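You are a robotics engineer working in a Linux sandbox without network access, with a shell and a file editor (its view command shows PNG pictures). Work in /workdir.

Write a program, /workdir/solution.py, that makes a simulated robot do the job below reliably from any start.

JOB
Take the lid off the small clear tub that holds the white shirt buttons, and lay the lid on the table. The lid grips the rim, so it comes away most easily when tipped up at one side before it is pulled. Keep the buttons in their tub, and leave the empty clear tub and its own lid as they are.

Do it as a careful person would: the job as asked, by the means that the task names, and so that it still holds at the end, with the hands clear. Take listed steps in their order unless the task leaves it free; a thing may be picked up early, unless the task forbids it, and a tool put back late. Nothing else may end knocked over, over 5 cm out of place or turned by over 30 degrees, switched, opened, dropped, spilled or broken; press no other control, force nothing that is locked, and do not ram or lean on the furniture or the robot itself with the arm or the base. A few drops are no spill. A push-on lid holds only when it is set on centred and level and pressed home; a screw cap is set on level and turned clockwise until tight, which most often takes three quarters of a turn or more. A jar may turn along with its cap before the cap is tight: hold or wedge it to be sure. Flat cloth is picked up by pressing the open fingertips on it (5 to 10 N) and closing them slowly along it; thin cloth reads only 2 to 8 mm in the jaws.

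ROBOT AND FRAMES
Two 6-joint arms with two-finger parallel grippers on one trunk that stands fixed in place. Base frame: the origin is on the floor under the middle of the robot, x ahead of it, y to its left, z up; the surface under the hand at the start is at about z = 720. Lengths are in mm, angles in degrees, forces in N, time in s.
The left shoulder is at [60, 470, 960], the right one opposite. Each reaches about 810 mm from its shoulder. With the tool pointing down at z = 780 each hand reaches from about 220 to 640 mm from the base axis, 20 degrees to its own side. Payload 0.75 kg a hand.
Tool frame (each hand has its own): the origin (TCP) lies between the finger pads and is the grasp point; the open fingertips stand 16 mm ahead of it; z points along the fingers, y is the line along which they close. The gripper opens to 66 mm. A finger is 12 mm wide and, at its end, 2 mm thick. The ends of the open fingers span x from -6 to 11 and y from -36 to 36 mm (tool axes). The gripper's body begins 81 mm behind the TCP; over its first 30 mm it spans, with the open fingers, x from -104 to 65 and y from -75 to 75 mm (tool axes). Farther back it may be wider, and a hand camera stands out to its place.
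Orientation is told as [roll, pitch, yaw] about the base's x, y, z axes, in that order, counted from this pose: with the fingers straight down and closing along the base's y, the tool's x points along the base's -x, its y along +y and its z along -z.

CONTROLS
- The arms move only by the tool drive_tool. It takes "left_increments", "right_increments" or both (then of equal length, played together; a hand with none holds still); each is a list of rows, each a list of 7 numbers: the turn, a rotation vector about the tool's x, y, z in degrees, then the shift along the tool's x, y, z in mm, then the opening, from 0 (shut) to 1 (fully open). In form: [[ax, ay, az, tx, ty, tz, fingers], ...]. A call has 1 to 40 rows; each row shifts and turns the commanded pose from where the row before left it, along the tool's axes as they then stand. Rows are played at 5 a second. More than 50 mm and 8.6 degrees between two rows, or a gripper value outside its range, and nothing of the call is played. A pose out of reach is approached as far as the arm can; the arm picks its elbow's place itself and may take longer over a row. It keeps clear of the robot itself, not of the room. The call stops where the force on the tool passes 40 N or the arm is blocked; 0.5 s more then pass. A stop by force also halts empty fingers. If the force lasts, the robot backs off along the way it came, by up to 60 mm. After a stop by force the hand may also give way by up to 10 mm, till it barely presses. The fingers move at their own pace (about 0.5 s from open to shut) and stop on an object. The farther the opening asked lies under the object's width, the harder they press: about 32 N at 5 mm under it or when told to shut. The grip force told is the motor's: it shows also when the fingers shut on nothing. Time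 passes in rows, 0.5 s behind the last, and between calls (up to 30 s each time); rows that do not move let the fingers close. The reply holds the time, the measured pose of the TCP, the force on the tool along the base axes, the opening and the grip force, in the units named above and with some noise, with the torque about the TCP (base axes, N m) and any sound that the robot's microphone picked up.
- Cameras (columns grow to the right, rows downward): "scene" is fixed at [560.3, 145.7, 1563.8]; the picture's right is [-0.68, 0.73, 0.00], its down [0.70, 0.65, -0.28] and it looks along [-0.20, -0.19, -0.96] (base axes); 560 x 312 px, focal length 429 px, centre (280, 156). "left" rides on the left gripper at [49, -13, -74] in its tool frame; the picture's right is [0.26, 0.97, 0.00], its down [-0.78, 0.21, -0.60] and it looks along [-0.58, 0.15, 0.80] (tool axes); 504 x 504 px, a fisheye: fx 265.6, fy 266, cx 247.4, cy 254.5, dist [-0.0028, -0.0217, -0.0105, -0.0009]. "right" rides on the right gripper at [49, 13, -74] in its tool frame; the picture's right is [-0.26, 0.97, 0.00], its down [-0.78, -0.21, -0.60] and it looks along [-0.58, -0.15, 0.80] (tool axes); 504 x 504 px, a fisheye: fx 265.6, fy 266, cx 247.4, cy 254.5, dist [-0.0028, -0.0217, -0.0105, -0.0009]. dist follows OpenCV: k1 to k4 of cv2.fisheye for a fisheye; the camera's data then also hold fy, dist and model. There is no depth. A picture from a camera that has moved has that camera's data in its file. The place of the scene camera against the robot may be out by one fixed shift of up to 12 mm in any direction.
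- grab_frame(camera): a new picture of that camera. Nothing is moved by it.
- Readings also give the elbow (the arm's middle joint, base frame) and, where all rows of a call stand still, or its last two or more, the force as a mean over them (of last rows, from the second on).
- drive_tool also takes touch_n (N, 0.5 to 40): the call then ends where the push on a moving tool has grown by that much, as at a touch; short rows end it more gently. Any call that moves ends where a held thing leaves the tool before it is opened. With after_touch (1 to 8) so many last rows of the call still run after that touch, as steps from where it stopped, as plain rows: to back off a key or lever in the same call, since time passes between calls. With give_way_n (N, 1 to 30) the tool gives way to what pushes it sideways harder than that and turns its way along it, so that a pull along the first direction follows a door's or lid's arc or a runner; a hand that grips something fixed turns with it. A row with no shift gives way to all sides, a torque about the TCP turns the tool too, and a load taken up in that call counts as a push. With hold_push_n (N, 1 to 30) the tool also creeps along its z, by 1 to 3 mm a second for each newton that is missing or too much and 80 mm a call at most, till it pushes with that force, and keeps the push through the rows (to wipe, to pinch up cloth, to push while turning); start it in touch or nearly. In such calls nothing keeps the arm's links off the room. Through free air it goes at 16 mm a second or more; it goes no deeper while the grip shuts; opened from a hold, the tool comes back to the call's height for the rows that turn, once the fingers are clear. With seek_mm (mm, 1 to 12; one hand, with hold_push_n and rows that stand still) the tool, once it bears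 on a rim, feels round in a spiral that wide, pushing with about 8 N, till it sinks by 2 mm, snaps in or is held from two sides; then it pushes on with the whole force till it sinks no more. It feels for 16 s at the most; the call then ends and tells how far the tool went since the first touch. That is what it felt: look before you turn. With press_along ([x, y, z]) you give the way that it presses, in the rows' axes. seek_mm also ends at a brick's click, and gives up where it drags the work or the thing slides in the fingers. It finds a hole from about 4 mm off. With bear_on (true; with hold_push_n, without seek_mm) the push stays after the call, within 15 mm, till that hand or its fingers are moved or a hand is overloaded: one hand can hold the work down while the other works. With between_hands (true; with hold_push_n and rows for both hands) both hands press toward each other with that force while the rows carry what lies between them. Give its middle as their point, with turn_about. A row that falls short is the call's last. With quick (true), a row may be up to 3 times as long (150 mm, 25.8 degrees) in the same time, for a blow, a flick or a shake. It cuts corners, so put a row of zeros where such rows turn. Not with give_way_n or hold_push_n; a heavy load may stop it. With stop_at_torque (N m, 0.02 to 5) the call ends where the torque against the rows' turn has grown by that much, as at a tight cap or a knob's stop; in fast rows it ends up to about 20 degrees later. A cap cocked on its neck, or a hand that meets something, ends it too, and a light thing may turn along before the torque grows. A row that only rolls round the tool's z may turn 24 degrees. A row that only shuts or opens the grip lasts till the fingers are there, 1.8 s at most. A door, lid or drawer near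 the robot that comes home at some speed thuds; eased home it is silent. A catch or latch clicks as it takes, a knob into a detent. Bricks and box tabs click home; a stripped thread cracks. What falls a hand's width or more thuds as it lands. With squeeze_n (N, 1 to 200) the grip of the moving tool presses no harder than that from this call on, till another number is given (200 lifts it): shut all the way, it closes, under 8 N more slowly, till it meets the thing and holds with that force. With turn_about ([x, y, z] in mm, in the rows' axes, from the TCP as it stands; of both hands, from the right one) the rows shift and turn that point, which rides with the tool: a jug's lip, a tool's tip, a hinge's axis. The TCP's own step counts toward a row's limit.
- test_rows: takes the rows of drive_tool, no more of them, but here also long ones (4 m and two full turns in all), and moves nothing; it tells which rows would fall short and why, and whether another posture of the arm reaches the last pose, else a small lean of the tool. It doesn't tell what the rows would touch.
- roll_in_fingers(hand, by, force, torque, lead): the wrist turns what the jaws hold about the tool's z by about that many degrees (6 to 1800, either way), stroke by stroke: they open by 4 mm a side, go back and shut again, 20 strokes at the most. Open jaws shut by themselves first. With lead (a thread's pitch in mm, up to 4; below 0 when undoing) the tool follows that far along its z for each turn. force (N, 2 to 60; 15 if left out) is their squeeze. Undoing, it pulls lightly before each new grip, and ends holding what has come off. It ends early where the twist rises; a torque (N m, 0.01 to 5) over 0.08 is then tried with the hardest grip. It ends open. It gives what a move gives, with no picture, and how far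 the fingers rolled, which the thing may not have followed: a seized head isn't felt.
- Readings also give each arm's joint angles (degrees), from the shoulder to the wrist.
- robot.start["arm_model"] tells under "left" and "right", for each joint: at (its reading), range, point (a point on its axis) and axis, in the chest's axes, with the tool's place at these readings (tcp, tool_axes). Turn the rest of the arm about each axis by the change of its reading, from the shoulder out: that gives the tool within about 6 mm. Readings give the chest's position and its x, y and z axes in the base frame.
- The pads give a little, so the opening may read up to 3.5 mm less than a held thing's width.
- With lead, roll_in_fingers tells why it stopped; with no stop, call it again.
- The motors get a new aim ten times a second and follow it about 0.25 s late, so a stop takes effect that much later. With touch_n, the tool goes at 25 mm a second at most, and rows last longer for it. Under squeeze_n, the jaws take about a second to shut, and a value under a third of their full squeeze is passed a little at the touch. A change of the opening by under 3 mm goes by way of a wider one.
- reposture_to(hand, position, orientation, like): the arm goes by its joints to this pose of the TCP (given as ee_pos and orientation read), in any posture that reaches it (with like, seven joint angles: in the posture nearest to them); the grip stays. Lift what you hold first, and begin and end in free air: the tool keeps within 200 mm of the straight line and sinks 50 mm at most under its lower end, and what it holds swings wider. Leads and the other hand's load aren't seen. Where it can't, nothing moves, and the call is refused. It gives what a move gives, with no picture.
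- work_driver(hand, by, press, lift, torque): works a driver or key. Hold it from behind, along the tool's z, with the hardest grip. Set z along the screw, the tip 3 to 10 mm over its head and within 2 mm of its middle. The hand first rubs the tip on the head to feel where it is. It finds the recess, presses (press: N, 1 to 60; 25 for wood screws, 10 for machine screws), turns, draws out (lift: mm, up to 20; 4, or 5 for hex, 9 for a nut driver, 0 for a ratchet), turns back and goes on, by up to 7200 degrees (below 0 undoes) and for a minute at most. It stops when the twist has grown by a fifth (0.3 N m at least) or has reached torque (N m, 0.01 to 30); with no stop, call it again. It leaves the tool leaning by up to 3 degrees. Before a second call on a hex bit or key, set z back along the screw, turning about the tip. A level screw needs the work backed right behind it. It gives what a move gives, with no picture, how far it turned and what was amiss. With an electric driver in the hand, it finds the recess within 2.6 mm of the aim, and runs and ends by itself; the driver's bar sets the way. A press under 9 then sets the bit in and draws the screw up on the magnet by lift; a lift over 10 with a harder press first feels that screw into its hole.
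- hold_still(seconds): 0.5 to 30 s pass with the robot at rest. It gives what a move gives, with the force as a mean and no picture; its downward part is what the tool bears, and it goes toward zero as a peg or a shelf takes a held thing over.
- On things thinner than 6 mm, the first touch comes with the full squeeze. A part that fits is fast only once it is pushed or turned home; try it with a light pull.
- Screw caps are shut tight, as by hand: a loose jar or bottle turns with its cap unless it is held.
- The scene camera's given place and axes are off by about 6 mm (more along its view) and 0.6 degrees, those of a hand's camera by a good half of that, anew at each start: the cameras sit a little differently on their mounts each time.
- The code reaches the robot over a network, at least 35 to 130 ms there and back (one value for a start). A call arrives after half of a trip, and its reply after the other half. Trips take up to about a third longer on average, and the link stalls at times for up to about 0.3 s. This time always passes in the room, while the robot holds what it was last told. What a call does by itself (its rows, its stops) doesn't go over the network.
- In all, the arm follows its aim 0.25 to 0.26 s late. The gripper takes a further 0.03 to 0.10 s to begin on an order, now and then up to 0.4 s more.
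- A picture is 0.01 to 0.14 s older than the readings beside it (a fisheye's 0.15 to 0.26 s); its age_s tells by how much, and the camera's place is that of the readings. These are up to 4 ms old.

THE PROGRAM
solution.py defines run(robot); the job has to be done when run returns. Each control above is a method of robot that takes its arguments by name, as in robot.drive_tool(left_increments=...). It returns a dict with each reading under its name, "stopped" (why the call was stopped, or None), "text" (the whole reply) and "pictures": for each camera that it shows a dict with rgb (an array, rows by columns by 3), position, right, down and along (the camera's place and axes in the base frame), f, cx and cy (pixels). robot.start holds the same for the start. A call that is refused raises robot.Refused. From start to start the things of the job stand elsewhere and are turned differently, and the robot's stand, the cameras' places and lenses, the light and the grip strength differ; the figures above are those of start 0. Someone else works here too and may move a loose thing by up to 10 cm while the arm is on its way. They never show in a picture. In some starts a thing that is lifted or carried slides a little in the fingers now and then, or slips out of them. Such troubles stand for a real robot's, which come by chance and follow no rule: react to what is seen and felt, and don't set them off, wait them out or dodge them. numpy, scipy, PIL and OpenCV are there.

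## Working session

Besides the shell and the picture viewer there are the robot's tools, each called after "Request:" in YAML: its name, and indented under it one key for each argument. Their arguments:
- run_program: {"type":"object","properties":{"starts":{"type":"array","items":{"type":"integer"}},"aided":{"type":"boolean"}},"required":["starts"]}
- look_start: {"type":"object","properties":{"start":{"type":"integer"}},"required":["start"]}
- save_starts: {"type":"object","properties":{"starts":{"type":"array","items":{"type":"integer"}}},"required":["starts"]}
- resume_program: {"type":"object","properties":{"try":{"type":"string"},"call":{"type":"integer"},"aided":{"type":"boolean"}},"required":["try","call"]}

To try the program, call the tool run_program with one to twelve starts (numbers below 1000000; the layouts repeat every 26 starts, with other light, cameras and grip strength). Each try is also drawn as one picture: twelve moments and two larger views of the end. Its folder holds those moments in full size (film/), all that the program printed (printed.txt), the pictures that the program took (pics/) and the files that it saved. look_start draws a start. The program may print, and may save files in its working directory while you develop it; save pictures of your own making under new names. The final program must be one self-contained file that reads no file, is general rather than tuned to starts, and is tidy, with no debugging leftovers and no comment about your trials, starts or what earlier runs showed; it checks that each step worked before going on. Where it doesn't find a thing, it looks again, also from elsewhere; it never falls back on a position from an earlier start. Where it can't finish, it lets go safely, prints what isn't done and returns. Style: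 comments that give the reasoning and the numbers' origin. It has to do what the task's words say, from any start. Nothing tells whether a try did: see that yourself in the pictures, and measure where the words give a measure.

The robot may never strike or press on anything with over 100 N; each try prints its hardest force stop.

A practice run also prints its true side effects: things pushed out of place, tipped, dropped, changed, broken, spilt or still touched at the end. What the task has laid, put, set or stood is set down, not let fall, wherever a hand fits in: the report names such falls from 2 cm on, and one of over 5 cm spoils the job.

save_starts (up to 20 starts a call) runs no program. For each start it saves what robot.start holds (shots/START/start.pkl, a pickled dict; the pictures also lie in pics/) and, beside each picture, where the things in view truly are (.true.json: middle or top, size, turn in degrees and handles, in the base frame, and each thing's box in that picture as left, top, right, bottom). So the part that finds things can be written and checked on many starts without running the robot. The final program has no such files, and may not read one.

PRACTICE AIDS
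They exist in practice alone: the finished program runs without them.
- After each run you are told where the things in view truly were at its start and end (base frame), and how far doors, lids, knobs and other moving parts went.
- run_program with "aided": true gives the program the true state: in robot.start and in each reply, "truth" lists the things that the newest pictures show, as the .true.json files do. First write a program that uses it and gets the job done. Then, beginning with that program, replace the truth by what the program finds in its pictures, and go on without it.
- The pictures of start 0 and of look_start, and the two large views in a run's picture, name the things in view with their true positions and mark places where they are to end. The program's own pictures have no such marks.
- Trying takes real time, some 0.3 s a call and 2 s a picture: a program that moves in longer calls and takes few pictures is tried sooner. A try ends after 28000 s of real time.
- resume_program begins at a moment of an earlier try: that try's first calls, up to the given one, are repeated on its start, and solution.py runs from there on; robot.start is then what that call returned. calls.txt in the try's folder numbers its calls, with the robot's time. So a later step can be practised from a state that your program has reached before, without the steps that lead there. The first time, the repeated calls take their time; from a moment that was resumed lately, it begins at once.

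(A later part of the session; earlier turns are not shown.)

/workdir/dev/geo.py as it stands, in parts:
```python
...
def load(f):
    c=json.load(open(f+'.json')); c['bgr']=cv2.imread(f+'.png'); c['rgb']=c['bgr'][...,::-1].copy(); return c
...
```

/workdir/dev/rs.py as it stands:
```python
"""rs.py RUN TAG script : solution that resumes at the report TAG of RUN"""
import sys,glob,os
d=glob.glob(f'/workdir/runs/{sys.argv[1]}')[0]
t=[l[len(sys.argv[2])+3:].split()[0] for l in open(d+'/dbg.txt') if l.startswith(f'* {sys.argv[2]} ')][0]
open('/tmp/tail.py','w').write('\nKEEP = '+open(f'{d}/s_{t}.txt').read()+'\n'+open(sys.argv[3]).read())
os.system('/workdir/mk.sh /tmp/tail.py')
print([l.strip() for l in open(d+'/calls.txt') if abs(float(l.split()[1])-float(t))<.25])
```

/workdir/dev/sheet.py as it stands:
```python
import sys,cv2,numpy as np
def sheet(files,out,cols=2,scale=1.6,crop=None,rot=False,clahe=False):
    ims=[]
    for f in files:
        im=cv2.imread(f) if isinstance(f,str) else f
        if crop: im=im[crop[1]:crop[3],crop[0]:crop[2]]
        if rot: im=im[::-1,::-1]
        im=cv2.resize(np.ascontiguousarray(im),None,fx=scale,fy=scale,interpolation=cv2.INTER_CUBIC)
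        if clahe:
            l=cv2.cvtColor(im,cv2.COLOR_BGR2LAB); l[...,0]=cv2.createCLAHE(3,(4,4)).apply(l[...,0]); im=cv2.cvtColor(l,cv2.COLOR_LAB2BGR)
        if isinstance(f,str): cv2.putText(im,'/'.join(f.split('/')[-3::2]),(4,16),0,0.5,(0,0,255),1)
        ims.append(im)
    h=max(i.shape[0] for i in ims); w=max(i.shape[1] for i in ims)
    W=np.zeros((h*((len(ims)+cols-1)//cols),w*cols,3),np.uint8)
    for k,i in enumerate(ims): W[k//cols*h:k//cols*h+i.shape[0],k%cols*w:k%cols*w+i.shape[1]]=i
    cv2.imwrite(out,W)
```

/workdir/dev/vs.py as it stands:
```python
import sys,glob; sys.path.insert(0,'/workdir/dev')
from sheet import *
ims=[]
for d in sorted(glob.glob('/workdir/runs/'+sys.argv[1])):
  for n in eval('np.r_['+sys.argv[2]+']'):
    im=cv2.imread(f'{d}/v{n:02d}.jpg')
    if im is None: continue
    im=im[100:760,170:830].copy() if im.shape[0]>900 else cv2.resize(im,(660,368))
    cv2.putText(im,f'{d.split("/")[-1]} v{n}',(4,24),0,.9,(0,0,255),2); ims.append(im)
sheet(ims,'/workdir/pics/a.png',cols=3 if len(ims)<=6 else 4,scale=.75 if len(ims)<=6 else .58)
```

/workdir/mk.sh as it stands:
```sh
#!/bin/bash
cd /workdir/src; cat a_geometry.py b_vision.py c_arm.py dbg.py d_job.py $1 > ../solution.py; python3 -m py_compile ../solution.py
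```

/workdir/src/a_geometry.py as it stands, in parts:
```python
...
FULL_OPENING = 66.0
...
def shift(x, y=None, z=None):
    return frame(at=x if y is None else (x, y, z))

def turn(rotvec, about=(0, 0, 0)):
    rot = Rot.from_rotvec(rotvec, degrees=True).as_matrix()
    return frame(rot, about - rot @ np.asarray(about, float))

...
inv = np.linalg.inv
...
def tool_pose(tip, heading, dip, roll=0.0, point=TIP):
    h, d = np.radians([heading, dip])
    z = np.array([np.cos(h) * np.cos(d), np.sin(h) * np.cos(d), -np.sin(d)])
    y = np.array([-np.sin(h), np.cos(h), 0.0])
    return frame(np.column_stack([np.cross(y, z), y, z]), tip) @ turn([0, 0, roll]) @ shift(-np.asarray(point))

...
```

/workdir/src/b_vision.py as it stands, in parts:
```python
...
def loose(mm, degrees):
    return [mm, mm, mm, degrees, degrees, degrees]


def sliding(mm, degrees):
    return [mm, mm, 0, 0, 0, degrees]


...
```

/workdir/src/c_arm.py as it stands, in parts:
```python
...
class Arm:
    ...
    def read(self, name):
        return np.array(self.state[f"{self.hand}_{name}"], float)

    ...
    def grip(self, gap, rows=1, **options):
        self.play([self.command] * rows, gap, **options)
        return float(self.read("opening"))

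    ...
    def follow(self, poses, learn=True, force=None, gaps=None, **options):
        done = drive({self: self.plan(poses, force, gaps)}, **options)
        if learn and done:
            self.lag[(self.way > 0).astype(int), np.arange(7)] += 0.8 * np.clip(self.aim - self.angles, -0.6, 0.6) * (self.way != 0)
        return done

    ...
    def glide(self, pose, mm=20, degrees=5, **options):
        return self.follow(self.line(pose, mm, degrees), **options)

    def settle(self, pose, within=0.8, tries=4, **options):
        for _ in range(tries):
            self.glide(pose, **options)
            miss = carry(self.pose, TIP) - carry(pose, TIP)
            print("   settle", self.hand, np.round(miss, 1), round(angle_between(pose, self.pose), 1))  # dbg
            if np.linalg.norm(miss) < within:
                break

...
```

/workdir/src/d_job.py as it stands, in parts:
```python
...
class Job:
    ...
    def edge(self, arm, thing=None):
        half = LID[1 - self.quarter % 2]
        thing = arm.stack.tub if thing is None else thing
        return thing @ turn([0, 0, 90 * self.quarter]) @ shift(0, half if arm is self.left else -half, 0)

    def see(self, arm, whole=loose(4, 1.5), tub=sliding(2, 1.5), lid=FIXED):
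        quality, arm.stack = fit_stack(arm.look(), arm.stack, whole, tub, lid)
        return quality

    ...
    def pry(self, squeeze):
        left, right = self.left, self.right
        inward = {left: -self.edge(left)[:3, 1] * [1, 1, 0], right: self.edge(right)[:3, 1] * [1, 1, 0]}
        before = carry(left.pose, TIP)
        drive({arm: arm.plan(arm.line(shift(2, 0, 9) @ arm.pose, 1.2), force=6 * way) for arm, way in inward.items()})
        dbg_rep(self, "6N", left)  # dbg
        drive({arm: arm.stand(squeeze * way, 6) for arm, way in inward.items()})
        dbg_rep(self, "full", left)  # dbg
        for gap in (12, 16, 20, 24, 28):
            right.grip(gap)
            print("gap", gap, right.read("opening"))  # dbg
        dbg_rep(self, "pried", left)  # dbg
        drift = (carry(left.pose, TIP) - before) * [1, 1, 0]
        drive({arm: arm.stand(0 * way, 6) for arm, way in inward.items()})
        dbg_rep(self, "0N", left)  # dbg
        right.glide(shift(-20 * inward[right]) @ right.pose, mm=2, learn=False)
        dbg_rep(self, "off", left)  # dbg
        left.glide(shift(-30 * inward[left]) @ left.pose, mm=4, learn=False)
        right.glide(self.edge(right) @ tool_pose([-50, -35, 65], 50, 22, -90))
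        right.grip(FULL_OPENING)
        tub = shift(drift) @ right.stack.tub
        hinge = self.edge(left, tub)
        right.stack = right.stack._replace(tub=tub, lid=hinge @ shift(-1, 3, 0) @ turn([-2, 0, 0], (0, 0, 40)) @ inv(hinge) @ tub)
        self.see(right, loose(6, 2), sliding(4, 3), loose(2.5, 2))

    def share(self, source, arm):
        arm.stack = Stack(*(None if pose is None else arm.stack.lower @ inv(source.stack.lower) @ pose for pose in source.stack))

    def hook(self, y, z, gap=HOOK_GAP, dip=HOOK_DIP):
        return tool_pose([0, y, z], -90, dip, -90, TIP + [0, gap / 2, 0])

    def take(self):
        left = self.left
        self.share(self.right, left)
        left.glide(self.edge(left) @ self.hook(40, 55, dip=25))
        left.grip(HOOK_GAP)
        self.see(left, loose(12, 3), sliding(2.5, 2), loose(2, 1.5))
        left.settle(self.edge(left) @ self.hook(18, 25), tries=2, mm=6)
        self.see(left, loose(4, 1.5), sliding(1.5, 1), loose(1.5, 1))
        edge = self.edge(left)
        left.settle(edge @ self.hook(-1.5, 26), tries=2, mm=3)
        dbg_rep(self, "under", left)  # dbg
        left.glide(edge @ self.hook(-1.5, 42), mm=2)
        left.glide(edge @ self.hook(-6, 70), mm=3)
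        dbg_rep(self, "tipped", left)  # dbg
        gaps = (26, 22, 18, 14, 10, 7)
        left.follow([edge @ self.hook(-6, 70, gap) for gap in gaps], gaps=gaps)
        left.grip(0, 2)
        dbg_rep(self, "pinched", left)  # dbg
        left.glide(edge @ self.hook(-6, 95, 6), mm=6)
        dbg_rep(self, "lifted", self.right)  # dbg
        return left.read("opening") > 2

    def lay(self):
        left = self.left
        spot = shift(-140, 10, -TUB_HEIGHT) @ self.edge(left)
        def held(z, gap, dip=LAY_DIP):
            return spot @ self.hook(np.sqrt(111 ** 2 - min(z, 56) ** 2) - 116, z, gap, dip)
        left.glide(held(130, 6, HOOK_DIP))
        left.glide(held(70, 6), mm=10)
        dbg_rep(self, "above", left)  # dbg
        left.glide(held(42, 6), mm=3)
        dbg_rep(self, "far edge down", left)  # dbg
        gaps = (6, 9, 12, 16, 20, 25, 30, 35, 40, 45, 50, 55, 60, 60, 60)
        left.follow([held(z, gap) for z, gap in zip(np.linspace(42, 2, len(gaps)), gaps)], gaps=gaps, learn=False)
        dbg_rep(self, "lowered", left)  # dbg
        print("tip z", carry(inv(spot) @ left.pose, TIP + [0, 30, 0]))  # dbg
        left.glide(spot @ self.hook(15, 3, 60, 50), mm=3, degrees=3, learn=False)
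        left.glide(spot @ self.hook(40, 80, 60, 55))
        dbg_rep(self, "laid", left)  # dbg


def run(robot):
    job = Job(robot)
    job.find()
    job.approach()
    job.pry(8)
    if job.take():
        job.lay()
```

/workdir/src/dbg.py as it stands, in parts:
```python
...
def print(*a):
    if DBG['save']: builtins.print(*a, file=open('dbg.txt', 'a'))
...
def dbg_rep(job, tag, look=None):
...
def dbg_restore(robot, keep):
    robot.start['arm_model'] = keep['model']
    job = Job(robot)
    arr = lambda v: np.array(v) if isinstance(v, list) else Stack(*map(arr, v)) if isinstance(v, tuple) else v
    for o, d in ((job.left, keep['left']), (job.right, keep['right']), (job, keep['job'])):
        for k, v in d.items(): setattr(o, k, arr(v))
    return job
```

View /workdir/start0/pics/000_scene.png

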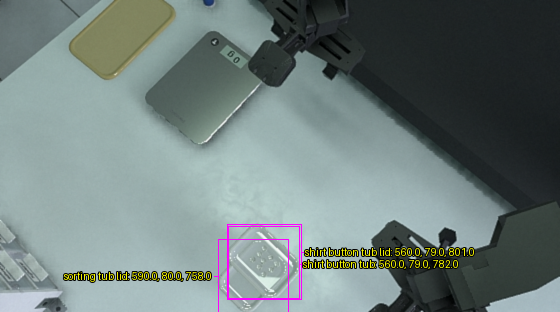

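```bash
cd /workdir && W=220 dev/pp '022_start[34]' 'touch' ; W=220 dev/pp '021_start21' 'touch'
```

```text
== 022_start3
* touch 42.4 L [ 15.6 51.8 14.1 -18.4 51.7 14.2] F [ 16. -4. -12.] g 34.0 0.6 R [ 0.7 -53.2 17.3 5.2 -55. 22.7] F [-15. -16. 10.] g 7.3 0.0
 T: tub 564 78 782 y3 t1 | lid 564 78 801 y3 t1 | S 590 80 740 y-90 t0 | S lid 590 80 758 y-90 t0
* 6N 45.0 L [ 16.8 51.7 24.6 -17.4 51.9 24.9] F [ 5. 2. -10.] g 34.2 0.2 R [ 0.2 -51.5 25.5 4.6 -53.1 30.9] F [ 13. 7. -14.] g 7.1 0.1
 T: tub 564 78 792 y2 t2 | lid 564 78 811 y2 t2 | S 590 80 740 y-90 t0 | S lid 590 80 758 y-90 t0
* full 47.2 L [ 16.7 51.6 26.6 -17.5 51.8 27.1] F [-1. 9. -3.] g 34.2 0.8 R [ -0.1 -50.7 26.4 4.3 -52.3 31.7] F [ 8. -1. -5.] g 7.1 0.0
 T: tub 564 79 793 y1 t2 | lid 564 78 812 y1 t2 | S 590 80 740 y-90 t0 | S lid 590 80 758 y-90 t0
gap 12 11.5
gap 16 15.8
gap 20 18.9
gap 24 23.5
 >> heard: pop
gap 28 28.1
* pried 52.4 L [ 17. 51.9 26.7 -17.2 52.2 27. ] F [-3. 9. -0.] g 34.2 0.0 R [ -4.3 -49.7 21.1 12.8 -56.2 42.4] F [ 3. -7. -1.] g 28.1 0.0
 T: tub 563 79 794 y1 t2 | lid 563 79 814 y1 t2 | S 590 80 740 y-90 t0 | S lid 590 80 758 y-90 t0
* 0N 54.7 L [ 17.7 53.3 28.1 -16.3 53.6 28.6] F [-10. 5. 1.] g 34.0 0.5 R [ -3. -50.8 21.9 14.1 -57.5 43.4] F [ 6. 3. -4.] g 28.3 0.1
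 T: tub 565 79 795 y1 t2 | lid 565 78 815 y1 t2 | S 590 80 740 y-90 t0 | S lid 590 80 758 y-90 t0
* off 57.7 L [ 17.6 52.3 28.6 -16.4 52.7 29. ] F [-0. 1. -1.] g 34.0 0.1 R [ -4.3 -69.3 22.1 13. -76. 43.9] F [ 14. 13. -14.] g 28.6 0.0
 T: tub 565 74 782 y0 t0 | lid 565 74 802 y2 t0 | S 590 80 740 y-90 t0 | S lid 590 80 758 y-90 t0
fit15 q0.34 (540.9 93.2 767.1; 0.1 -1.8 4.4) in lo (-6.5 25.3 41.9; 0.0 0.0 -88.5) lid (-0.3 0.3 39.4; -0.2 -0.2 0.9)
fit16 q0.45 (544.0 68.5 745.1; 3.7 1.8 -1.8) in lo (-5.0 23.7 41.9; 0.0 0.0 -88.2) lid (-1.5 -0.3 40.4; -0.2 0.2 0.1)
fit17 q0.45 (541.3 62.7 747.3; 2.8 2.2 -2.2) in lo (-5.7 24.0 41.9; 0.0 0.0 -88.2) lid (-1.1 0.8 40.4; -0.0 0.1 0.2)
* under 79.0 L [ 5.6 56.3 25.6 5.5 49.8 54.9] F [-16. 6. 8.] g 30.0 0.0 R [-68.3 -96.8 36.6 -52.7 -78.2 97.8] F [ 5. 4. -7.] g 65.9 0.1
* tipped 84.8 L [ 4.8 51. 67.7 4.9 44.8 97. ] F [ 13. -4. -11.] g 30.0 0.0 R [-68.4 -96.5 37.5 -52.9 -78. 98.8] F [ 4. 3. -6.] g 65.9 0.1
 T: tub 564 72 782 y1 t0 | lid 565 67 816 y2 t17 | S 590 80 740 y-90 t0 | S lid 590 80 758 y-90 t0
* pinched 88.9 L [ 4.8 50.5 73.4 4.8 50.5 73.4] F [ 4. -1. 2.] g 0.0 21.3 R [-68.4 -96.6 38.2 -52.9 -78.1 99.5] F [ 4. 3. -6.] g 65.9 0.1
 T: tub 564 72 782 y1 t0 | lid 562 64 803 y3 t4 | S 590 80 740 y-90 t0 | S lid 590 80 758 y-90 t0
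* lifted 90.9 L [ 5.7 51.5 99.5 5.7 51.5 99.5] F [ 20. -6. -11.] g 0.0 21.0 R [-68.3 -96.6 38.5 -52.9 -78.1 99.8] F [ 3. 3. -5.] g 65.9 0.2
== 022_start4
* touch 40.7 L [ 19.1 52.4 15.8 -14.9 52.2 15.7] F [ 12. -3. -11.] g 34.0 0.3 R [ -1.3 -49.5 17.9 3.5 -51.3 23.7] F [-15. -13. 9.] g 7.8 0.0
 T: tub 562 79 782 y1 t1 | lid 562 80 801 y1 t1 | S 590 80 740 y-90 t0 | S lid 590 80 758 y-90 t0
* 6N 43.3 L [ 20.7 49.6 26.2 -13.3 49.6 26. ] F [ 9. 3. -10.] g 34.0 0.4 R [ -0.7 -47.6 24.4 3.9 -49.4 29.9] F [ 11. 5. -14.] g 7.4 0.0
 T: tub 563 79 791 y0 t2 | lid 563 78 809 y0 t2 | S 590 80 740 y-90 t0 | S lid 590 80 758 y-90 t0
* full 45.5 L [ 20.5 48.7 28.1 -13.5 48.8 27.7] F [ 1. 6. -2.] g 34.0 0.4 R [ -1.3 -46.2 26.6 3.3 -48. 32.1] F [ -6. -13. 2.] g 7.4 0.1
 T: tub 563 80 792 y0 t1 | lid 563 79 811 y0 t1 | S 590 80 740 y-90 t0 | S lid 590 80 758 y-90 t0
gap 12 11.5
gap 16 14.8
 >> heard: pop
gap 20 19.2
gap 24 24.1
gap 28 27.8
* pried 50.8 L [ 19.7 48.6 28.3 -14.3 48.9 27.8] F [ 2. 7. -2.] g 34.0 0.2 R [ -3.9 -45.5 20.7 13.2 -52.2 41.6] F [ -3. -10. 1.] g 27.8 0.1
 T: tub 561 80 790 y-1 t4 | lid 561 79 812 y1 t1 | S 590 80 740 y-90 t0 | S lid 590 80 758 y-90 t0
* 0N 53.0 L [ 20.7 49.9 28.8 -13.3 50.1 28.4] F [ 3. 1. -2.] g 34.0 0.6 R [ -2.2 -46.6 20.9 15. -53.3 42.1] F [-12. -10. 5.] g 28.1 0.1
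 T: tub 563 80 791 y0 t4 | lid 563 78 813 y2 t1 | S 590 80 740 y-90 t0 | S lid 590 80 758 y-90 t0
* off 56.0 L [ 20.5 49.4 29.1 -13.5 49.7 28.6] F [ 3. -1. -2.] g 34.0 0.0 R [ -1.2 -66.8 17.7 16. -73.5 38.9] F [ 15. 14. -14.] g 28.1 0.0
 T: tub 563 76 782 y0 t0 | lid 563 76 802 y2 t0 | S 590 80 740 y-90 t0 | S lid 590 80 758 y-90 t0
fit15 q0.35 (575.4 60.1 768.3; 1.4 1.1 -3.2) in lo (4.8 -27.0 42.1; 0.0 0.0 91.3) lid (-0.2 -0.3 39.7; -0.1 -0.1 0.7)
 T: tub 563 76 782 y0 t0 | lid 563 76 802 y1 t0 | S 590 80 740 y-90 t0 | S lid 590 80 758 y-90 t0
fit16 q0.44 (582.5 77.6 785.1; -5.0 2.1 2.7) in lo (4.1 -26.2 42.1; 0.0 0.0 89.6) lid (-1.2 -0.3 39.6; 0.8 0.5 0.5)
fit17 q0.47 (583.5 83.8 784.7; -4.8 2.3 3.6) in lo (3.9 -26.6 42.1; 0.0 0.0 90.8) lid (-0.4 0.0 39.9; 0.3 -0.2 1.1)
* under 77.4 L [ 6.8 55.9 27.8 6.8 49.8 57.2] F [-2. 1. -9.] g 30.0 0.1 R [-64.3 -93.4 37.2 -49.2 -75.2 98.7] F [ 5. 3. -6.] g 65.9 0.1
* tipped 82.8 L [ 5.3 50.5 71.1 5.2 44.4 100.5] F [ 19. -3. -10.] g 30.0 0.0 R [-64.2 -93.3 38.2 -49.2 -75.2 99.8] F [ 3. 2. -6.] g 65.9 0.0
 T: tub 563 76 782 y0 t0 | lid 564 72 803 y0 t3 | S 590 80 740 y-90 t0 | S lid 590 80 758 y-90 t0
* pinched 86.7 L [ 6.2 51.6 72.4 6.2 51.6 72.4] F [-15. 3. 6.] g 0.0 25.5 R [-64. -93.2 39.4 -49. -75.2 101. ] F [ 3. 3. -5.] g 65.9 0.1
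* lifted 88.6 L [ 5.9 50.5 99.5 5.9 50.5 99.5] F [ 22. -4. -11.] g 0.0 25.7 R [-64.2 -92.8 39.6 -49.3 -74.8 101.2] F [ 3. 2. -5.] g 65.9 0.1
== 021_start21grep: /workdir/runs/021_start21/dbg.txt: No such file or directory
```

```bash
cd /workdir && ls runs/022_start3 && python3 dev/vs.py '022_start3' '7:19'
```

```text
calls.txt
dbg.txt
f01.pkl
f02.pkl
f03.pkl
f04.pkl
f05.pkl
f06.pkl
f07.pkl
f08.pkl
f15.pkl
f16.pkl
f17.pkl
film
film.png
pics
printed.txt
s_42.4.txt
s_45.0.txt
s_47.2.txt
s_52.4.txt
s_54.7.txt
s_57.7.txt
s_79.0.txt
s_84.8.txt
s_88.9.txt
s_90.9.txt
solution.py
v01.jpg
v02.jpg
v03.jpg
v04.jpg
v05.jpg
v06.jpg
v07.jpg
v08.jpg
v09.jpg
v10.jpg
v11.jpg
v12.jpg
v13.jpg
v14.jpg
v15.jpg
v16.jpg
v17.jpg
v18.jpg
v19.jpg
v20.jpg
v21.jpg
```

View /workdir/pics/a.png

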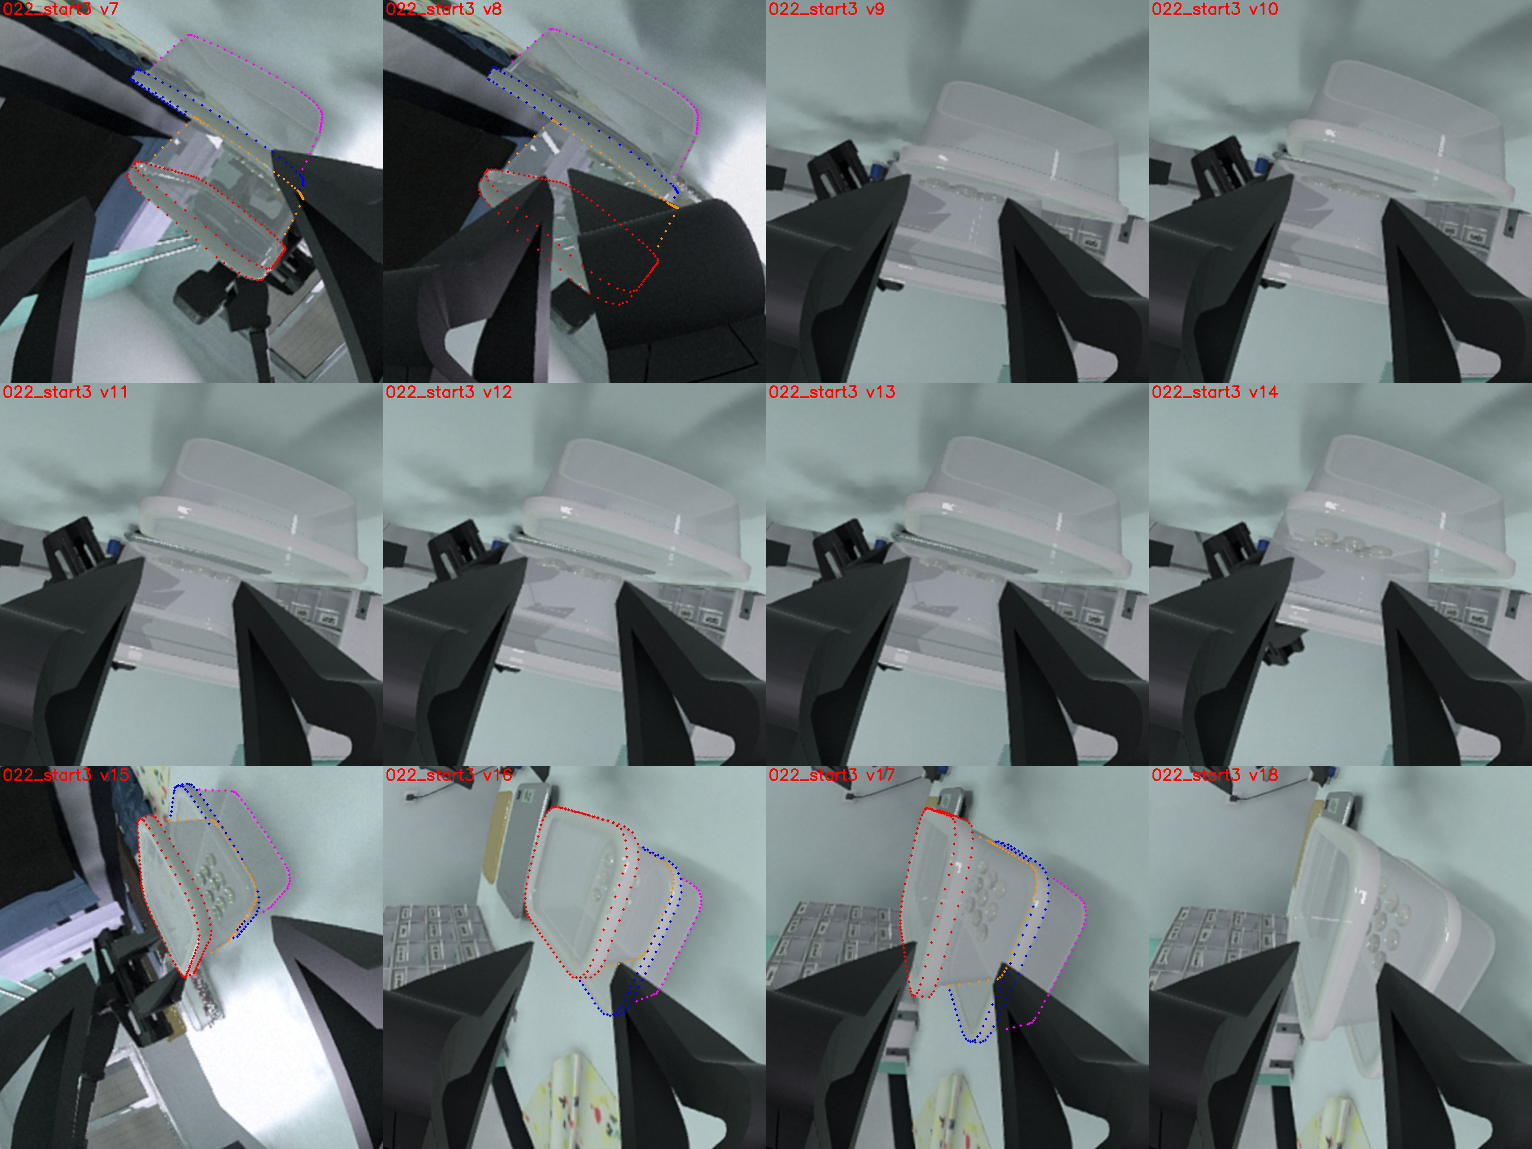

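```bash
cd /workdir && for s in 1 2 21; do echo == $s; grep -v '^   settle' runs/021_start$s/printed.txt | sed -n '/touch/,/off/p' | sed 's/  */ /g' | cut -c1-200 | grep -v ' T:' ; done; python3 -c "
import json
for t in json.load(open('shots/0/pics/000_scene.true.json')) if 0 else []: pass
import glob
f=glob.glob('shots/0/pics/*scene*true.json')[0]
d=json.load(open(f))
for t in (d if isinstance(d,list) else d.get('things',d)):
    if 'tub' in str(t): print(t)
"
```

```text
== 1
* touch 44.2 L [ 20.5 55.2 18.2 -13.6 55. 18. ] F [10. -3. -8.] g 34.1 0.6 R [ 0.4 -51.4 17.1 5.6 -53.4 23.3] F [-15. -16. 10.] g 8.3 0.0
* 6N 46.2 L [ 17.9 55.3 22.4 -16.4 55.3 22.4] F [ 10. 3. -10.] g 34.3 0.5 R [ -4.1 -47.8 20.6 1. -49.8 26.6] F [ 15. 6. -16.] g 8.1 0.0
* full 48.2 L [ 15.8 53.3 24.2 -18.4 53.8 24. ] F [ 7. 15. -4.] g 34.3 0.3 R [ -7.6 -42.5 26.8 -3. -44.3 32.4] F [ -5. -24. 1.] g 7.5 0.2
 >> heard: crack
gap 12 10.9
 >> heard: pop
gap 16 15.3
gap 20 19.8
gap 24 23.1
gap 28 27.6
* pried 52.7 L [ 12.1 49.5 25. -22.2 50.5 25. ] F [-1. 18. -1.] g 34.3 1.9 R [-14.4 -38.5 20.6 2.7 -45. 41.2] F [ -1. -19. -1.] g 27.6 0.1
* 6N 54.4 L [ 10.5 50.3 24.3 -23.8 51.4 24.2] F [17. 3. -6.] g 34.3 1.3 R [-15.1 -38. 22.1 2. -44.5 43. ] F [-2. -8. 0.] g 27.8 0.1
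* down 57.0 L [ 18. 51.3 18.3 -16. 52.5 18. ] F [-20. 14. 9.] g 34.1 0.6 R [ -7.2 -37.6 17.7 9.9 -44.2 38.6] F [-15. -20. 10.] g 27.8 0.1
fit15 q0.49 (556.5 78.5 748.7; 3.9 -2.6 -4.1) in lo (0.6 -24.7 42.0; 0.0 0.0 90.0) lid (-0.5 2.8 38.5; -3.9 0.1 -0.6)
fit16 q0.33 (539.6 98.9 757.0; -3.7 -2.0 2.4) in lo (-10.1 -37.9 42.0; 0.0 0.0 90.8) lid (-1.9 -1.5 40.3; 0.2 -3.6 1.2)
fit17 q0.31 (550.0 75.1 745.8; 4.7 -5.9 -2.0) in lo (1.6 -25.3 42.0; 0.0 0.0 89.9) lid (-0.2 2.5 39.4; -3.2 0.3 -1.0)
fit18 q0.26 (544.7 75.4 749.5; 4.4 -5.4 -2.0) in lo (0.0 -25.5 42.0; 0.0 0.0 90.4) lid (-2.3 6.8 39.3; -2.4 -1.0 -0.2)
* under 78.4 L [ 5.3 55.9 25.8 5.1 49.6 55.1] F [ 19. -4. -12.] g 29.9 0.1 R [ -53.2 -108.9 21.2 -39.3 -92.8 83.7] F [ 2. 2. -7.] g 66.0 0.0
* tipped 83.2 L [ 5. 53.9 61.6 5.1 47.7 90.8] F [ 19. -4. -12.] g 29.9 0.1 R [ -52.8 -108.6 22.8 -39. -92.6 85.3] F [ 3. 3. -5.] g 66.0 0.0
* pinched 87.0 L [ 4. 54.2 62.1 4.1 53.2 66.9] F [-13. 3. 6.] g 4.9 33.1 R [ -52.5 -108.7 23.6 -38.8 -92.7 86.2] F [ 5. 4. -6.] g 66.0 0.0
* lifted 88.8 L [ 4.8 54. 89.4 4.8 52.9 94.2] F [ 20. -5. -11.] g 4.9 33.6 R [ -52.6 -108.7 23.9 -38.9 -92.7 86.5] F [ 4. 4. -6.] g 66.0 0.1
* above 93.3 L [-137.3 40.1 45. -137.3 37.6 49.2] F [-11. 6. 7.] g 4.9 33.3 R [ -52.4 -108.6 24.7 -38.8 -92.7 87.3] F [ 3. 3. -5.] g 66.0 0.1
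* far edge down 96.4 L [-134.2 46.1 19.7 -134.1 43.3 24.7] F [-11. 6. 14.] g 5.7 33.2 R [ -52.3 -108.5 25.2 -38.7 -92.6 87.8] F [ 3. 3. -5.] g 66.0 0.1
* lowered 100.2 L [-139. 56.4 -25. -139.1 27. 26.2] F [-13. 8. 16.] g 59.0 0.2 R [ -52.2 -108.4 25.6 -38.7 -92.6 88.3] F [ 2. 3. -4.] g 66.0 0.1
tip z [-0.5 -4.4 3.4]
* laid 104.1 L [-138.6 101.5 54. -138.5 52.6 88.4] F [12. -7. -9.] g 59.8 0.0 R [ -52.5 -108.9 25.4 -38.9 -92.7 87.9] F [ 2. 1. -5.] g 66.0 0.1
== 2
* touch 44.7 L [ 20.6 56.5 16.1 -13.4 56.1 16.2] F [ 22. -6. -11.] g 34.0 0.3 R [ -0.5 -50.9 18.8 4.6 -52.9 24.9] F [-12. -12. 9.] g 8.2 0.1
* 6N 46.9 L [ 17.4 56.4 22.1 -17. 56.2 22.6] F [ 17. -1. -11.] g 34.4 1.0 R [ -3.7 -48.2 23.5 1.3 -50.1 29.6] F [ 13. 5. -15.] g 8.1 0.0
* full 49.1 L [ 15.5 55.5 23.5 -18.9 55.5 24. ] F [ 2. 15. -4.] g 34.4 0.6 R [ -7.1 -43.4 27.5 -2.5 -45.2 33.1] F [ 0. -17. -1.] g 7.5 0.2
 >> heard: pop
gap 12 11.7
 >> heard: crack
gap 16 14.8
gap 20 19.1
gap 24 23.2
gap 28 27.4
* pried 54.0 L [ 12. 52.1 24.7 -22.4 52.7 25. ] F [ 3. 17. -2.] g 34.4 0.9 R [-13.4 -39.9 22. 3.4 -46.3 42.7] F [ 1. -17. -3.] g 27.4 0.0
* 6N 55.8 L [ 11.2 52.8 24.8 -23.2 53.5 25.2] F [ 6. 5. -2.] g 34.4 1.5 R [-13.7 -39.8 23.6 3.3 -46.3 44.7] F [ 2. -6. -4.] g 27.9 0.0
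* down 58.6 L [ 19.4 55.3 18. -15. 56.3 18.3] F [-24. 15. 8.] g 34.4 1.9 R [ -6.3 -38.3 20.5 10.6 -44.9 41.9] F [-14. -16. 8.] g 28.1 0.0
fit15 q0.43 (556.0 26.2 765.0; -1.7 -0.1 -2.0) in lo (1.6 -29.9 42.0; 0.0 0.0 89.4) lid (-4.1 1.5 40.7; -1.2 0.4 0.3)
fit16 q0.29 (555.1 40.4 772.4; 3.2 0.6 -5.4) in lo (-12.4 -34.4 42.0; 0.0 0.0 86.7) lid (-0.4 1.8 41.3; -1.7 0.5 2.5)
fit17 q0.35 (554.8 27.3 764.0; -1.1 -0.4 -0.3) in lo (-1.5 -31.2 42.0; 0.0 0.0 91.0) lid (-4.2 1.2 41.0; -1.2 0.7 -0.2)
fit18 q0.40 (557.1 28.6 764.9; -1.6 -0.8 -0.1) in lo (-2.6 -30.4 42.0; 0.0 0.0 92.0) lid (-4.9 2.2 41.9; -0.5 0.1 -0.7)
* under 82.4 L [ 6.5 56.6 26.6 6.5 50.3 55.9] F [-16. 8. 9.] g 30.0 0.1 R [ -48.5 -112. 27.7 -35.4 -92.7 89.5] F [ 3. 2. -7.] g 66.0 0.0
* tipped 87.2 L [ 5.3 53.2 63.1 5.1 47. 92.5] F [ 22. -8. -12.] g 30.0 0.1 R [ -48.5 -111.6 28.8 -35.5 -92.4 90.6] F [ 3. 3. -7.] g 66.0 0.0
* pinched 91.0 L [ 5.5 55.1 64.4 5.5 54.1 69.5] F [0. 0. 2.] g 5.2 22.5 R [ -48.5 -111.4 29.5 -35.5 -92.3 91.3] F [ 3. 2. -6.] g 66.0 0.1
* lifted 93.0 L [ 5. 54.6 90.7 5. 53.5 95.7] F [ 22. -7. -12.] g 5.2 22.0 R [ -48.4 -111.3 29.8 -35.6 -92.2 91.6] F [ 3. 2. -6.] g 66.0 0.0
* above 97.8 L [-136.1 49.4 31.9 -136.1 46.8 36.4] F [-12. 8. 7.] g 5.2 21.6 R [ -48.3 -111.3 30.6 -35.5 -92.1 92.4] F [ 3. 1. -5.] g 66.0 0.1
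* far edge down 101.0 L [-132. 55.2 8.6 -132. 52.4 13.6] F [-12. 8. 13.] g 5.8 21.9 R [ -48.2 -111. 31.2 -35.4 -91.9 93.1] F [ 3. 1. -5.] g 66.0 0.1
* lowered 104.9 L [-134.3 64.4 -34.7 -134.6 35.1 15.9] F [-12. 9. 16.] g 58.5 0.0 R [ -48.1 -110.8 31.7 -35.4 -91.8 93.6] F [ 3. 1. -5.] g 66.0 0.0
tip z [ 1.1 -4.2 4.5]
* laid 108.9 L [-136. 108.3 41.7 -136.2 59.7 76. ] F [14. -9. -7.] g 59.5 0.0 R [ -48.1 -110.7 32.3 -35.4 -91.8 94.2] F [ 2. 1. -4.] g 66.0 0.1
== 21
* touch 45.0 L [ 14.8 52.9 14.4 -19.2 53.1 14.5] F [ 16. -3. -10.] g 34.0 0.7 R [ 2. -51.6 19.5 6.7 -53.4 25.2] F [-15. -16. 9.] g 7.6 0.1
* 6N 47.2 L [ 12.1 53.6 17.7 -22.1 53.9 18.1] F [ 11. 1. -12.] g 34.2 0.2 R [ -0.9 -47.7 25.1 3.8 -49.4 30.7] F [ 15. 6. -12.] g 7.5 0.0
* full 49.5 L [ 10.3 52.3 19.6 -23.9 52.8 20.4] F [-2. 18. -1.] g 34.2 0.9 R [ -2.5 -44.4 28.3 1.8 -46. 33.6] F [ -3. -21. -1.] g 7.0 0.0
gap 12 11.4
 >> heard: pop
gap 16 15.4
gap 20 18.8
gap 24 23.2
gap 28 27.4
* pried 54.4 L [ 8.9 51.6 20.1 -25.3 52.5 20.6] F [-5. 20. -0.] g 34.2 0.3 R [ -7.3 -42.2 23.9 9.5 -48.7 44.5] F [ -1. -20. -1.] g 27.4 0.0
* 6N 56.2 L [ 8.4 53.3 21.1 -25.8 54.3 21.8] F [-11. 11. 1.] g 34.2 0.4 R [ -7.5 -41.9 24.6 9.5 -48.4 45.8] F [ 1. -8. -2.] g 27.9 0.0
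* down 59.1 L [ 16.7 55. 12.8 -17.3 55.8 13.5] F [-22. 13. 9.] g 34.0 0.3 R [ 1.6 -40.1 25.2 18.2 -46.8 46.4] F [-16. -20. 10.] g 27.8 0.0
fit14 q0.42 (543.6 78.8 747.7; 3.9 -0.2 -6.5) in lo (4.6 29.4 42.0; 0.0 0.0 -93.1) lid (-2.4 3.0 44.5; -3.5 2.3 -0.5)
fit15 q0.31 (539.6 104.5 785.2; 4.3 -1.4 2.0) in lo (10.5 32.4 42.0; 0.0 0.0 -89.1) lid (-0.6 2.8 38.9; -1.3 2.9 -2.3)
fit16 q0.27 (541.4 78.0 744.1; 4.4 -0.8 -3.7) in lo (6.0 31.4 42.0; 0.0 0.0 -92.0) lid (-1.8 2.1 44.4; -4.3 3.0 -1.1)
fit17 q0.34 (542.4 73.6 744.9; 5.4 -2.5 -1.3) in lo (6.3 30.3 42.0; 0.0 0.0 -90.9) lid (0.7 1.4 42.5; -3.3 4.7 0.0)
* under 85.1 L [ 5.9 56.1 27.3 5.7 49.9 56.7] F [ 21. -5. -14.] g 30.0 0.0 R [ -62.6 -109.5 26.2 -48.5 -90. 87.7] F [ 5. 2. -6.] g 66.0 0.2
* tipped 90.2 L [ 4.5 54.1 60.2 4.8 47.8 89.5] F [ 15. -4. -10.] g 30.0 0.1 R [ -62.4 -109.1 27.4 -48.4 -89.7 88.9] F [ 3. 3. -7.] g 66.0 0.2
* pinched 94.2 L [ 6.6 52.6 63.6 6.6 51.5 69.2] F [-0. -1. 4.] g 5.8 33.0 R [ -62.3 -108.9 28.1 -48.3 -89.6 89.6] F [ 3. 2. -5.] g 66.0 0.0
* lifted 96.3 L [ 5.7 54.5 90. 5.7 53.3 95.6] F [ 21. -7. -10.] g 5.8 33.2 R [ -62.3 -108.7 28.4 -48.3 -89.4 89.9] F [ 3. 2. -4.] g 66.0 0.2
* above 101.2 L [-136.6 42. 35.8 -136.6 39.1 40.9] F [-12. 7. 7.] g 5.8 33.3 R [ -62.2 -108.5 29.3 -48.3 -89.2 90.9] F [ 3. 2. -5.] g 66.0 0.0
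* far edge down 104.5 L [-131.6 49.2 9.5 -131.6 45.9 15.5] F [-11. 7. 12.] g 6.9 32.7 R [ -62.2 -108.4 29.8 -48.3 -89.1 91.4] F [ 2. 2. -3.] g 66.0 0.1
* lowered 108.5 L [-136.6 56.3 -27.8 -136.4 27.3 23. ] F [-17. 15. 25.] g 58.5 0.1 R [ -62. -108.1 30.5 -48.2 -88.9 92.1] F [ 3. 2. -4.] g 66.0 0.0
tip z [ 0.1 -4.7 7.8]
* laid 112.8 L [-134.6 100. 45.2 -134.9 51.2 79.7] F [ 3. -2. -10.] g 59.8 0.1 R [ -62.1 -108.1 30.9 -48.3 -89. 92.5] F [ 2. 2. -3.] g 66.0 0.1
{'name': 'shirt button tub', 'centre': [560.0, 79.0, 782.0], 'size': [80.0, 110.0, 40.0], 'yaw': 0.0, 'tilt': 0, 'foot_top_z': [762.0, 802.0], 'box': [228, 226, 299, 298]}
{'name': 'shirt button tub lid', 'centre': [560.0, 79.0, 801.0], 'size': [86.0, 116.0, 7.0], 'yaw': 0.0, 'tilt': 0, 'foot_top_z': [797.0, 804.0], 'box': [227, 224, 301, 299]}
{'name': 'sorting tub lid', 'centre': [590.0, 80.0, 758.0], 'size': [86.0, 116.0, 7.0], 'yaw': -90.0, 'tilt': 0, 'foot_top_z': [755.0, 762.0], 'box': [218, 239, 288, 312]}
{'name': 'mixed button tub', 'centre': [543.0, 433.0, 745.0], 'size': [94.0, 146.0, 46.0], 'yaw': -93.0, 'tilt': 0, 'foot_top_z': [722.0, 768.0]}
```

```bash
cd /workdir && python3 - <<'E'
s=open('src/d_job.py').read()
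s=s.replace('''        dbg_rep(self, "off", left)  # dbg
        left.glide(shift(-30 * inward[left]) @ left.pose, mm=4, learn=False)
        right.glide(self.edge(right) @ tool_pose([-50, -35, 65], 50, 22, -90))
        right.grip(FULL_OPENING)
        tub = shift(drift) @ right.stack.tub
        hinge = self.edge(left, tub)
        right.stack = right.stack._replace(tub=tub, lid=hinge @ shift(-1, 3, 0) @ turn([-2, 0, 0], (0, 0, 40)) @ inv(hinge) @ tub)
        self.see(right, loose(6, 2), sliding(4, 3), loose(2.5, 2))
''','''        dbg_rep(self, "off", left)  # dbg

    def inspect(self):
        left, right = self.left, self.right
        left.glide(shift(30 * self.edge(left)[:3, 1] * [1, 1, 0]) @ left.pose, mm=4, learn=False)
        right.glide(self.edge(right) @ tool_pose([-50, -35, 65], 50, 22, -90))
        right.grip(FULL_OPENING)
        self.see(right, loose(6, 2), sliding(5, 3), loose(2.5, 2))

    def backstop(self, clear):
        return self.edge(self.right) @ tool_pose([0, -clear, 39], 54, 13, -50)

    def block(self):
        right = self.right
        right.glide(self.backstop(25), mm=10)
        self.see(right, loose(4, 1.5), sliding(1.5, 1), loose(1, 1))
        right.grip(12)
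        right.settle(self.backstop(10), tries=2, mm=3)
        dbg_rep(self, "blocked", right)  # dbg
''')
a=s.index('        edge = self.edge(left)\n        left.settle(edge @ self.hook(-1.5, 26)')
b=s.index('    def lay(self)')
s=s[:a]+'''        edge = self.edge(left)
        left.settle(edge @ self.hook(0, 28), tries=2, mm=3)
        left.glide(edge @ self.hook(-6, 28), mm=2, learn=False)
        dbg_rep(self, "under", left)  # dbg
        left.glide(edge @ self.hook(-6, 46), mm=2, learn=False)
        dbg_rep(self, "hooked", left)  # dbg
        left.glide(edge @ self.hook(-32, 66), mm=3)
        dbg_rep(self, "tipped", left)  # dbg
        self.right.glide(self.backstop(30), mm=5)
        gaps = (26, 22, 18, 14, 10, 7)
        left.follow([edge @ self.hook(-32, 66, gap) for gap in gaps], gaps=gaps)
        left.grip(0, 2, squeeze_n=10)
        dbg_rep(self, "pinched", left)  # dbg
        left.glide(edge @ self.hook(-32, 95, 6), mm=6)
        dbg_rep(self, "lifted", self.right)  # dbg
        return left.read("opening") > 2

'''+s[b:]
s=s.replace('''    job.pry(8)
''','''    job.pry(11)
    job.inspect()
    job.block()
''')
open('src/d_job.py','w').write(s)
E
cat > dev/r1.py <<'E'
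def run(robot):
    job = dbg_restore(robot, KEEP)
    job.inspect()
    job.block()
    if job.take():
        job.right.glide(job.edge(job.right) @ tool_pose([-50, -35, 65], 50, 22, -90))
        job.lay()
E
python3 dev/rs.py 022_start3 off dev/r1.py
```

```text
['37 57.7 s drive_tool', '38 57.8 s grab_frame']
```

Request:
resume_program:
  try: "022_start3"
  call: 37
  aided: true

```text
start 3: the program ran to its end; ended at 122 s after 40 calls; force stops 0; side effects: none; picture: runs/023_start3/film.png
truly, at the start (base frame, mm): shirt button tub middle [560.0, 79.0, 782.0], turned 0.0 degrees; white table top [570.0, 165.0, 720.0], turned -90.0 degrees; shirt button tub lid middle [560.0, 79.0, 801.0], turned 0.0 degrees; 11 mm shirt button middle [562.0, 97.0, 766.0], turned 50.0 degrees; sorting tub lid middle [590.0, 80.0, 758.0], turned -90.0 degrees; 15 mm domed button middle [486.0, 411.0, 727.0], turned -26.0 degrees; 15 mm domed button middle [499.0, 412.0, 729.0], turned 84.0 degrees; sorting tub middle [590.0, 80.0, 740.0], turned -90.0 degrees; 12.5 mm button middle [508.0, 415.0, 730.0], turned -54.0 degrees; 12.5 mm domed button middle [540.0, 405.0, 734.0], turned -161.0 degrees; 15 mm button middle [498.0, 424.0, 730.0], turned 48.0 degrees; 15 mm flower button middle [515.0, 426.0, 730.0], turned 102.0 degrees; 15 mm domed button middle [547.0, 408.0, 732.0], turned 43.0 degrees; 15 mm flower button middle [561.0, 402.0, 732.0], turned -62.0 degrees; 15 mm flower button middle [531.0, 423.0, 731.0], turned -61.0 degrees; 12.5 mm flower button middle [486.0, 442.0, 728.0], turned -63.0 degrees
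truly, at the end (base frame, mm): shirt button tub middle [564.0, 72.0, 782.0], turned 1.0 degrees; white table top [570.0, 165.0, 720.0], turned -90.0 degrees; shirt button tub lid middle [426.0, 87.0, 723.0], turned 4.0 degrees; 11 mm shirt button middle [549.0, 55.0, 766.0], turned -2.0 degrees; 11 mm shirt button middle [562.0, 56.0, 766.0], turned 76.0 degrees; 11 mm shirt button middle [578.0, 54.0, 766.0], turned 43.0 degrees; 11 mm shirt button middle [552.0, 74.0, 766.0], turned -6.0 degrees; 11 mm shirt button middle [565.0, 69.0, 766.0], turned 60.0 degrees; 11 mm shirt button middle [578.0, 71.0, 766.0], turned 42.0 degrees; 11 mm shirt button middle [552.0, 89.0, 766.0], turned -4.0 degrees; 11 mm shirt button middle [566.0, 89.0, 766.0], turned 52.0 degrees; 11 mm shirt button middle [581.0, 86.0, 766.0], turned 83.0 degrees; sorting tub lid middle [589.0, 82.0, 758.0], turned -90.0 degrees; sorting tub middle [589.0, 82.0, 740.0], turned -90.0 degrees; scale middle [611.0, -260.0, 729.0], turned -87.0 degrees; 15 mm domed button middle [486.0, 411.0, 727.0], turned -26.0 degrees
truly, parts that move: scale tare button slides from 0 (shut) to 2 (open) mm: -0 at the start, -0 to -0 on the way, -0 at the end
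```

```bash
cd /workdir && W=200 dev/pp '023_start3' ; python3 dev/vs.py '023_start3' '1:13'
```

```text
== 023_start3
fit1 q0.36 (541.5 93.7 766.7; -0.2 -2.1 4.9) in lo (-6.3 25.5 42.0; 0.0 0.0 -88.4) lid (-0.5 -0.3 40.0; 0.0 -0.0 0.3)
 T: tub 565 74 782 y0 t0 | lid 565 74 802 y2 t0 | S 590 80 740 y-90 t0 | S lid 590 80 758 y-90 t0
fit2 q0.37 (537.9 90.5 764.4; 0.7 -1.0 5.6) in lo (-5.8 25.4 42.0; 0.0 0.0 -88.3) lid (0.1 -0.0 40.9; 1.3 -0.1 0.4)
* blocked 72.0 L [ 17.1 84.5 31. -16.9 85. 31.2] F [11. -4. -8.] g 34.0 0.1 R [ -5.4 -64.7 36.2 2. -67.6 44.9] F [ 15. 13. -12.] g 11.8 0.0
fit4 q0.45 (543.6 67.9 744.5; 3.5 1.9 -2.1) in lo (-5.0 24.3 42.0; 0.0 0.0 -88.9) lid (-0.9 0.7 41.2; -0.2 0.7 0.2)
fit5 q0.43 (541.7 62.2 748.0; 2.5 2.2 -2.8) in lo (-6.3 24.6 42.0; 0.0 0.0 -89.8) lid (-1.2 0.7 40.2; 0.3 -0.1 0.2)
* under 89.0 L [ 5.1 52.5 29.1 5.2 46.2 58.4] F [-9. 5. 7.] g 30.0 0.1 R [ -5.1 -66.2 39.9 2.3 -69.2 48.6] F [ 7. 6. -7.] g 11.8 0.1
 T: tub 565 71 782 y1 t0 | lid 565 71 802 y2 t0 | S 590 80 740 y-90 t0 | S lid 590 80 758 y-90 t0
* hooked 91.8 L [ 4.2 51.2 46.8 4.1 45. 76.2] F [ 20. -7. -12.] g 30.0 0.0 R [ -4.9 -66.1 40.7 2.5 -69. 49.4] F [ 6. 6. -7.] g 11.8 0.0
 T: tub 565 68 782 y1 t0 | lid 565 67 806 y2 t6 | S 590 80 740 y-90 t0 | S lid 590 80 758 y-90 t0
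* tipped 95.0 L [ 4. 25.6 64.4 3.9 19.4 93.8] F [ 1. 0. -8.] g 30.0 0.0 R [ -4.8 -66.3 41.1 2.6 -69.2 49.9] F [ 6. 5. -7.] g 11.8 0.1
 T: tub 565 69 782 y1 t0 | lid 565 65 816 y2 t16 | S 590 80 740 y-90 t0 | S lid 590 80 758 y-90 t0
* pinched 100.6 L [ 4.9 25.7 68.7 4.9 25.2 71.1] F [-16. 6. 7.] g 2.5 14.7 R [ -7.1 -85.1 39.1 0.1 -87.9 47.9] F [ 11. 10. -10.] g 11.8 0.1
 T: tub 565 69 782 y1 t1 | lid 565 64 817 y2 t18 | S 590 80 740 y-90 t0 | S lid 590 80 759 y-90 t0
* lifted 102.7 L [ 6.2 26.8 97.6 6.2 26.3 100.1] F [ 22. -6. -12.] g 2.5 15.1 R [ -7.1 -85.3 39.5 0.1 -88.2 48.4] F [ 11. 8. -11.] g 11.8 0.2
 T: tub 564 72 782 y1 t0 | lid 568 64 846 y3 t19 | S 589 82 740 y-90 t0 | S lid 589 82 758 y-90 t0
* above 110.2 L [-134.2 38. 26.2 -134.2 36.8 28.4] F [-10. 5. 7.] g 2.5 14.5 R [-55.1 -91.5 62.1 -52.3 -88.2 73. ] F [ 9. 8. -10.] g 11.8 0.2
 T: tub 564 72 782 y1 t0 | lid 426 86 764 y2 t38 | S 589 82 740 y-90 t0 | S lid 589 82 758 y-90 t0
* far edge down 114.0 L [-130.3 45.3 2.2 -130.3 42.8 6.7] F [-9. 6. 12.] g 5.2 12.1 R [-55.7 -91.7 62.7 -52.9 -88.3 73.6] F [ 8. 6. -9.] g 11.8 0.1
 T: tub 564 72 782 y1 t0 | lid 429 89 749 y1 t27 | S 589 82 740 y-90 t0 | S lid 589 82 758 y-90 t0
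* lowered 118.0 L [-131.6 53.1 -38.3 -131.5 24.5 12.6] F [-12. 10. 21.] g 58.4 0.0 R [-55.9 -91.3 63.3 -53.1 -88. 74.3] F [ 6. 5. -8.] g 11.8 0.0
 T: tub 564 72 782 y1 t0 | lid 428 89 728 y2 t5 | S 589 82 740 y-90 t0 | S lid 589 82 758 y-90 t0
tip z [ 1.8 -5.6 8.4]
* laid 122.1 L [-134.7 97.1 33. -135. 48. 67.7] F [ -1. -1. -10.] g 60.1 0.0 R [-56. -91.1 64.2 -53.2 -87.8 75.2] F [ 5. 4. -8.] g 11.8 0.0
 T: tub 564 72 782 y1 t0 | lid 426 87 723 y4 t0 | S 589 82 740 y-90 t0 | S lid 589 82 758 y-90 t0
```

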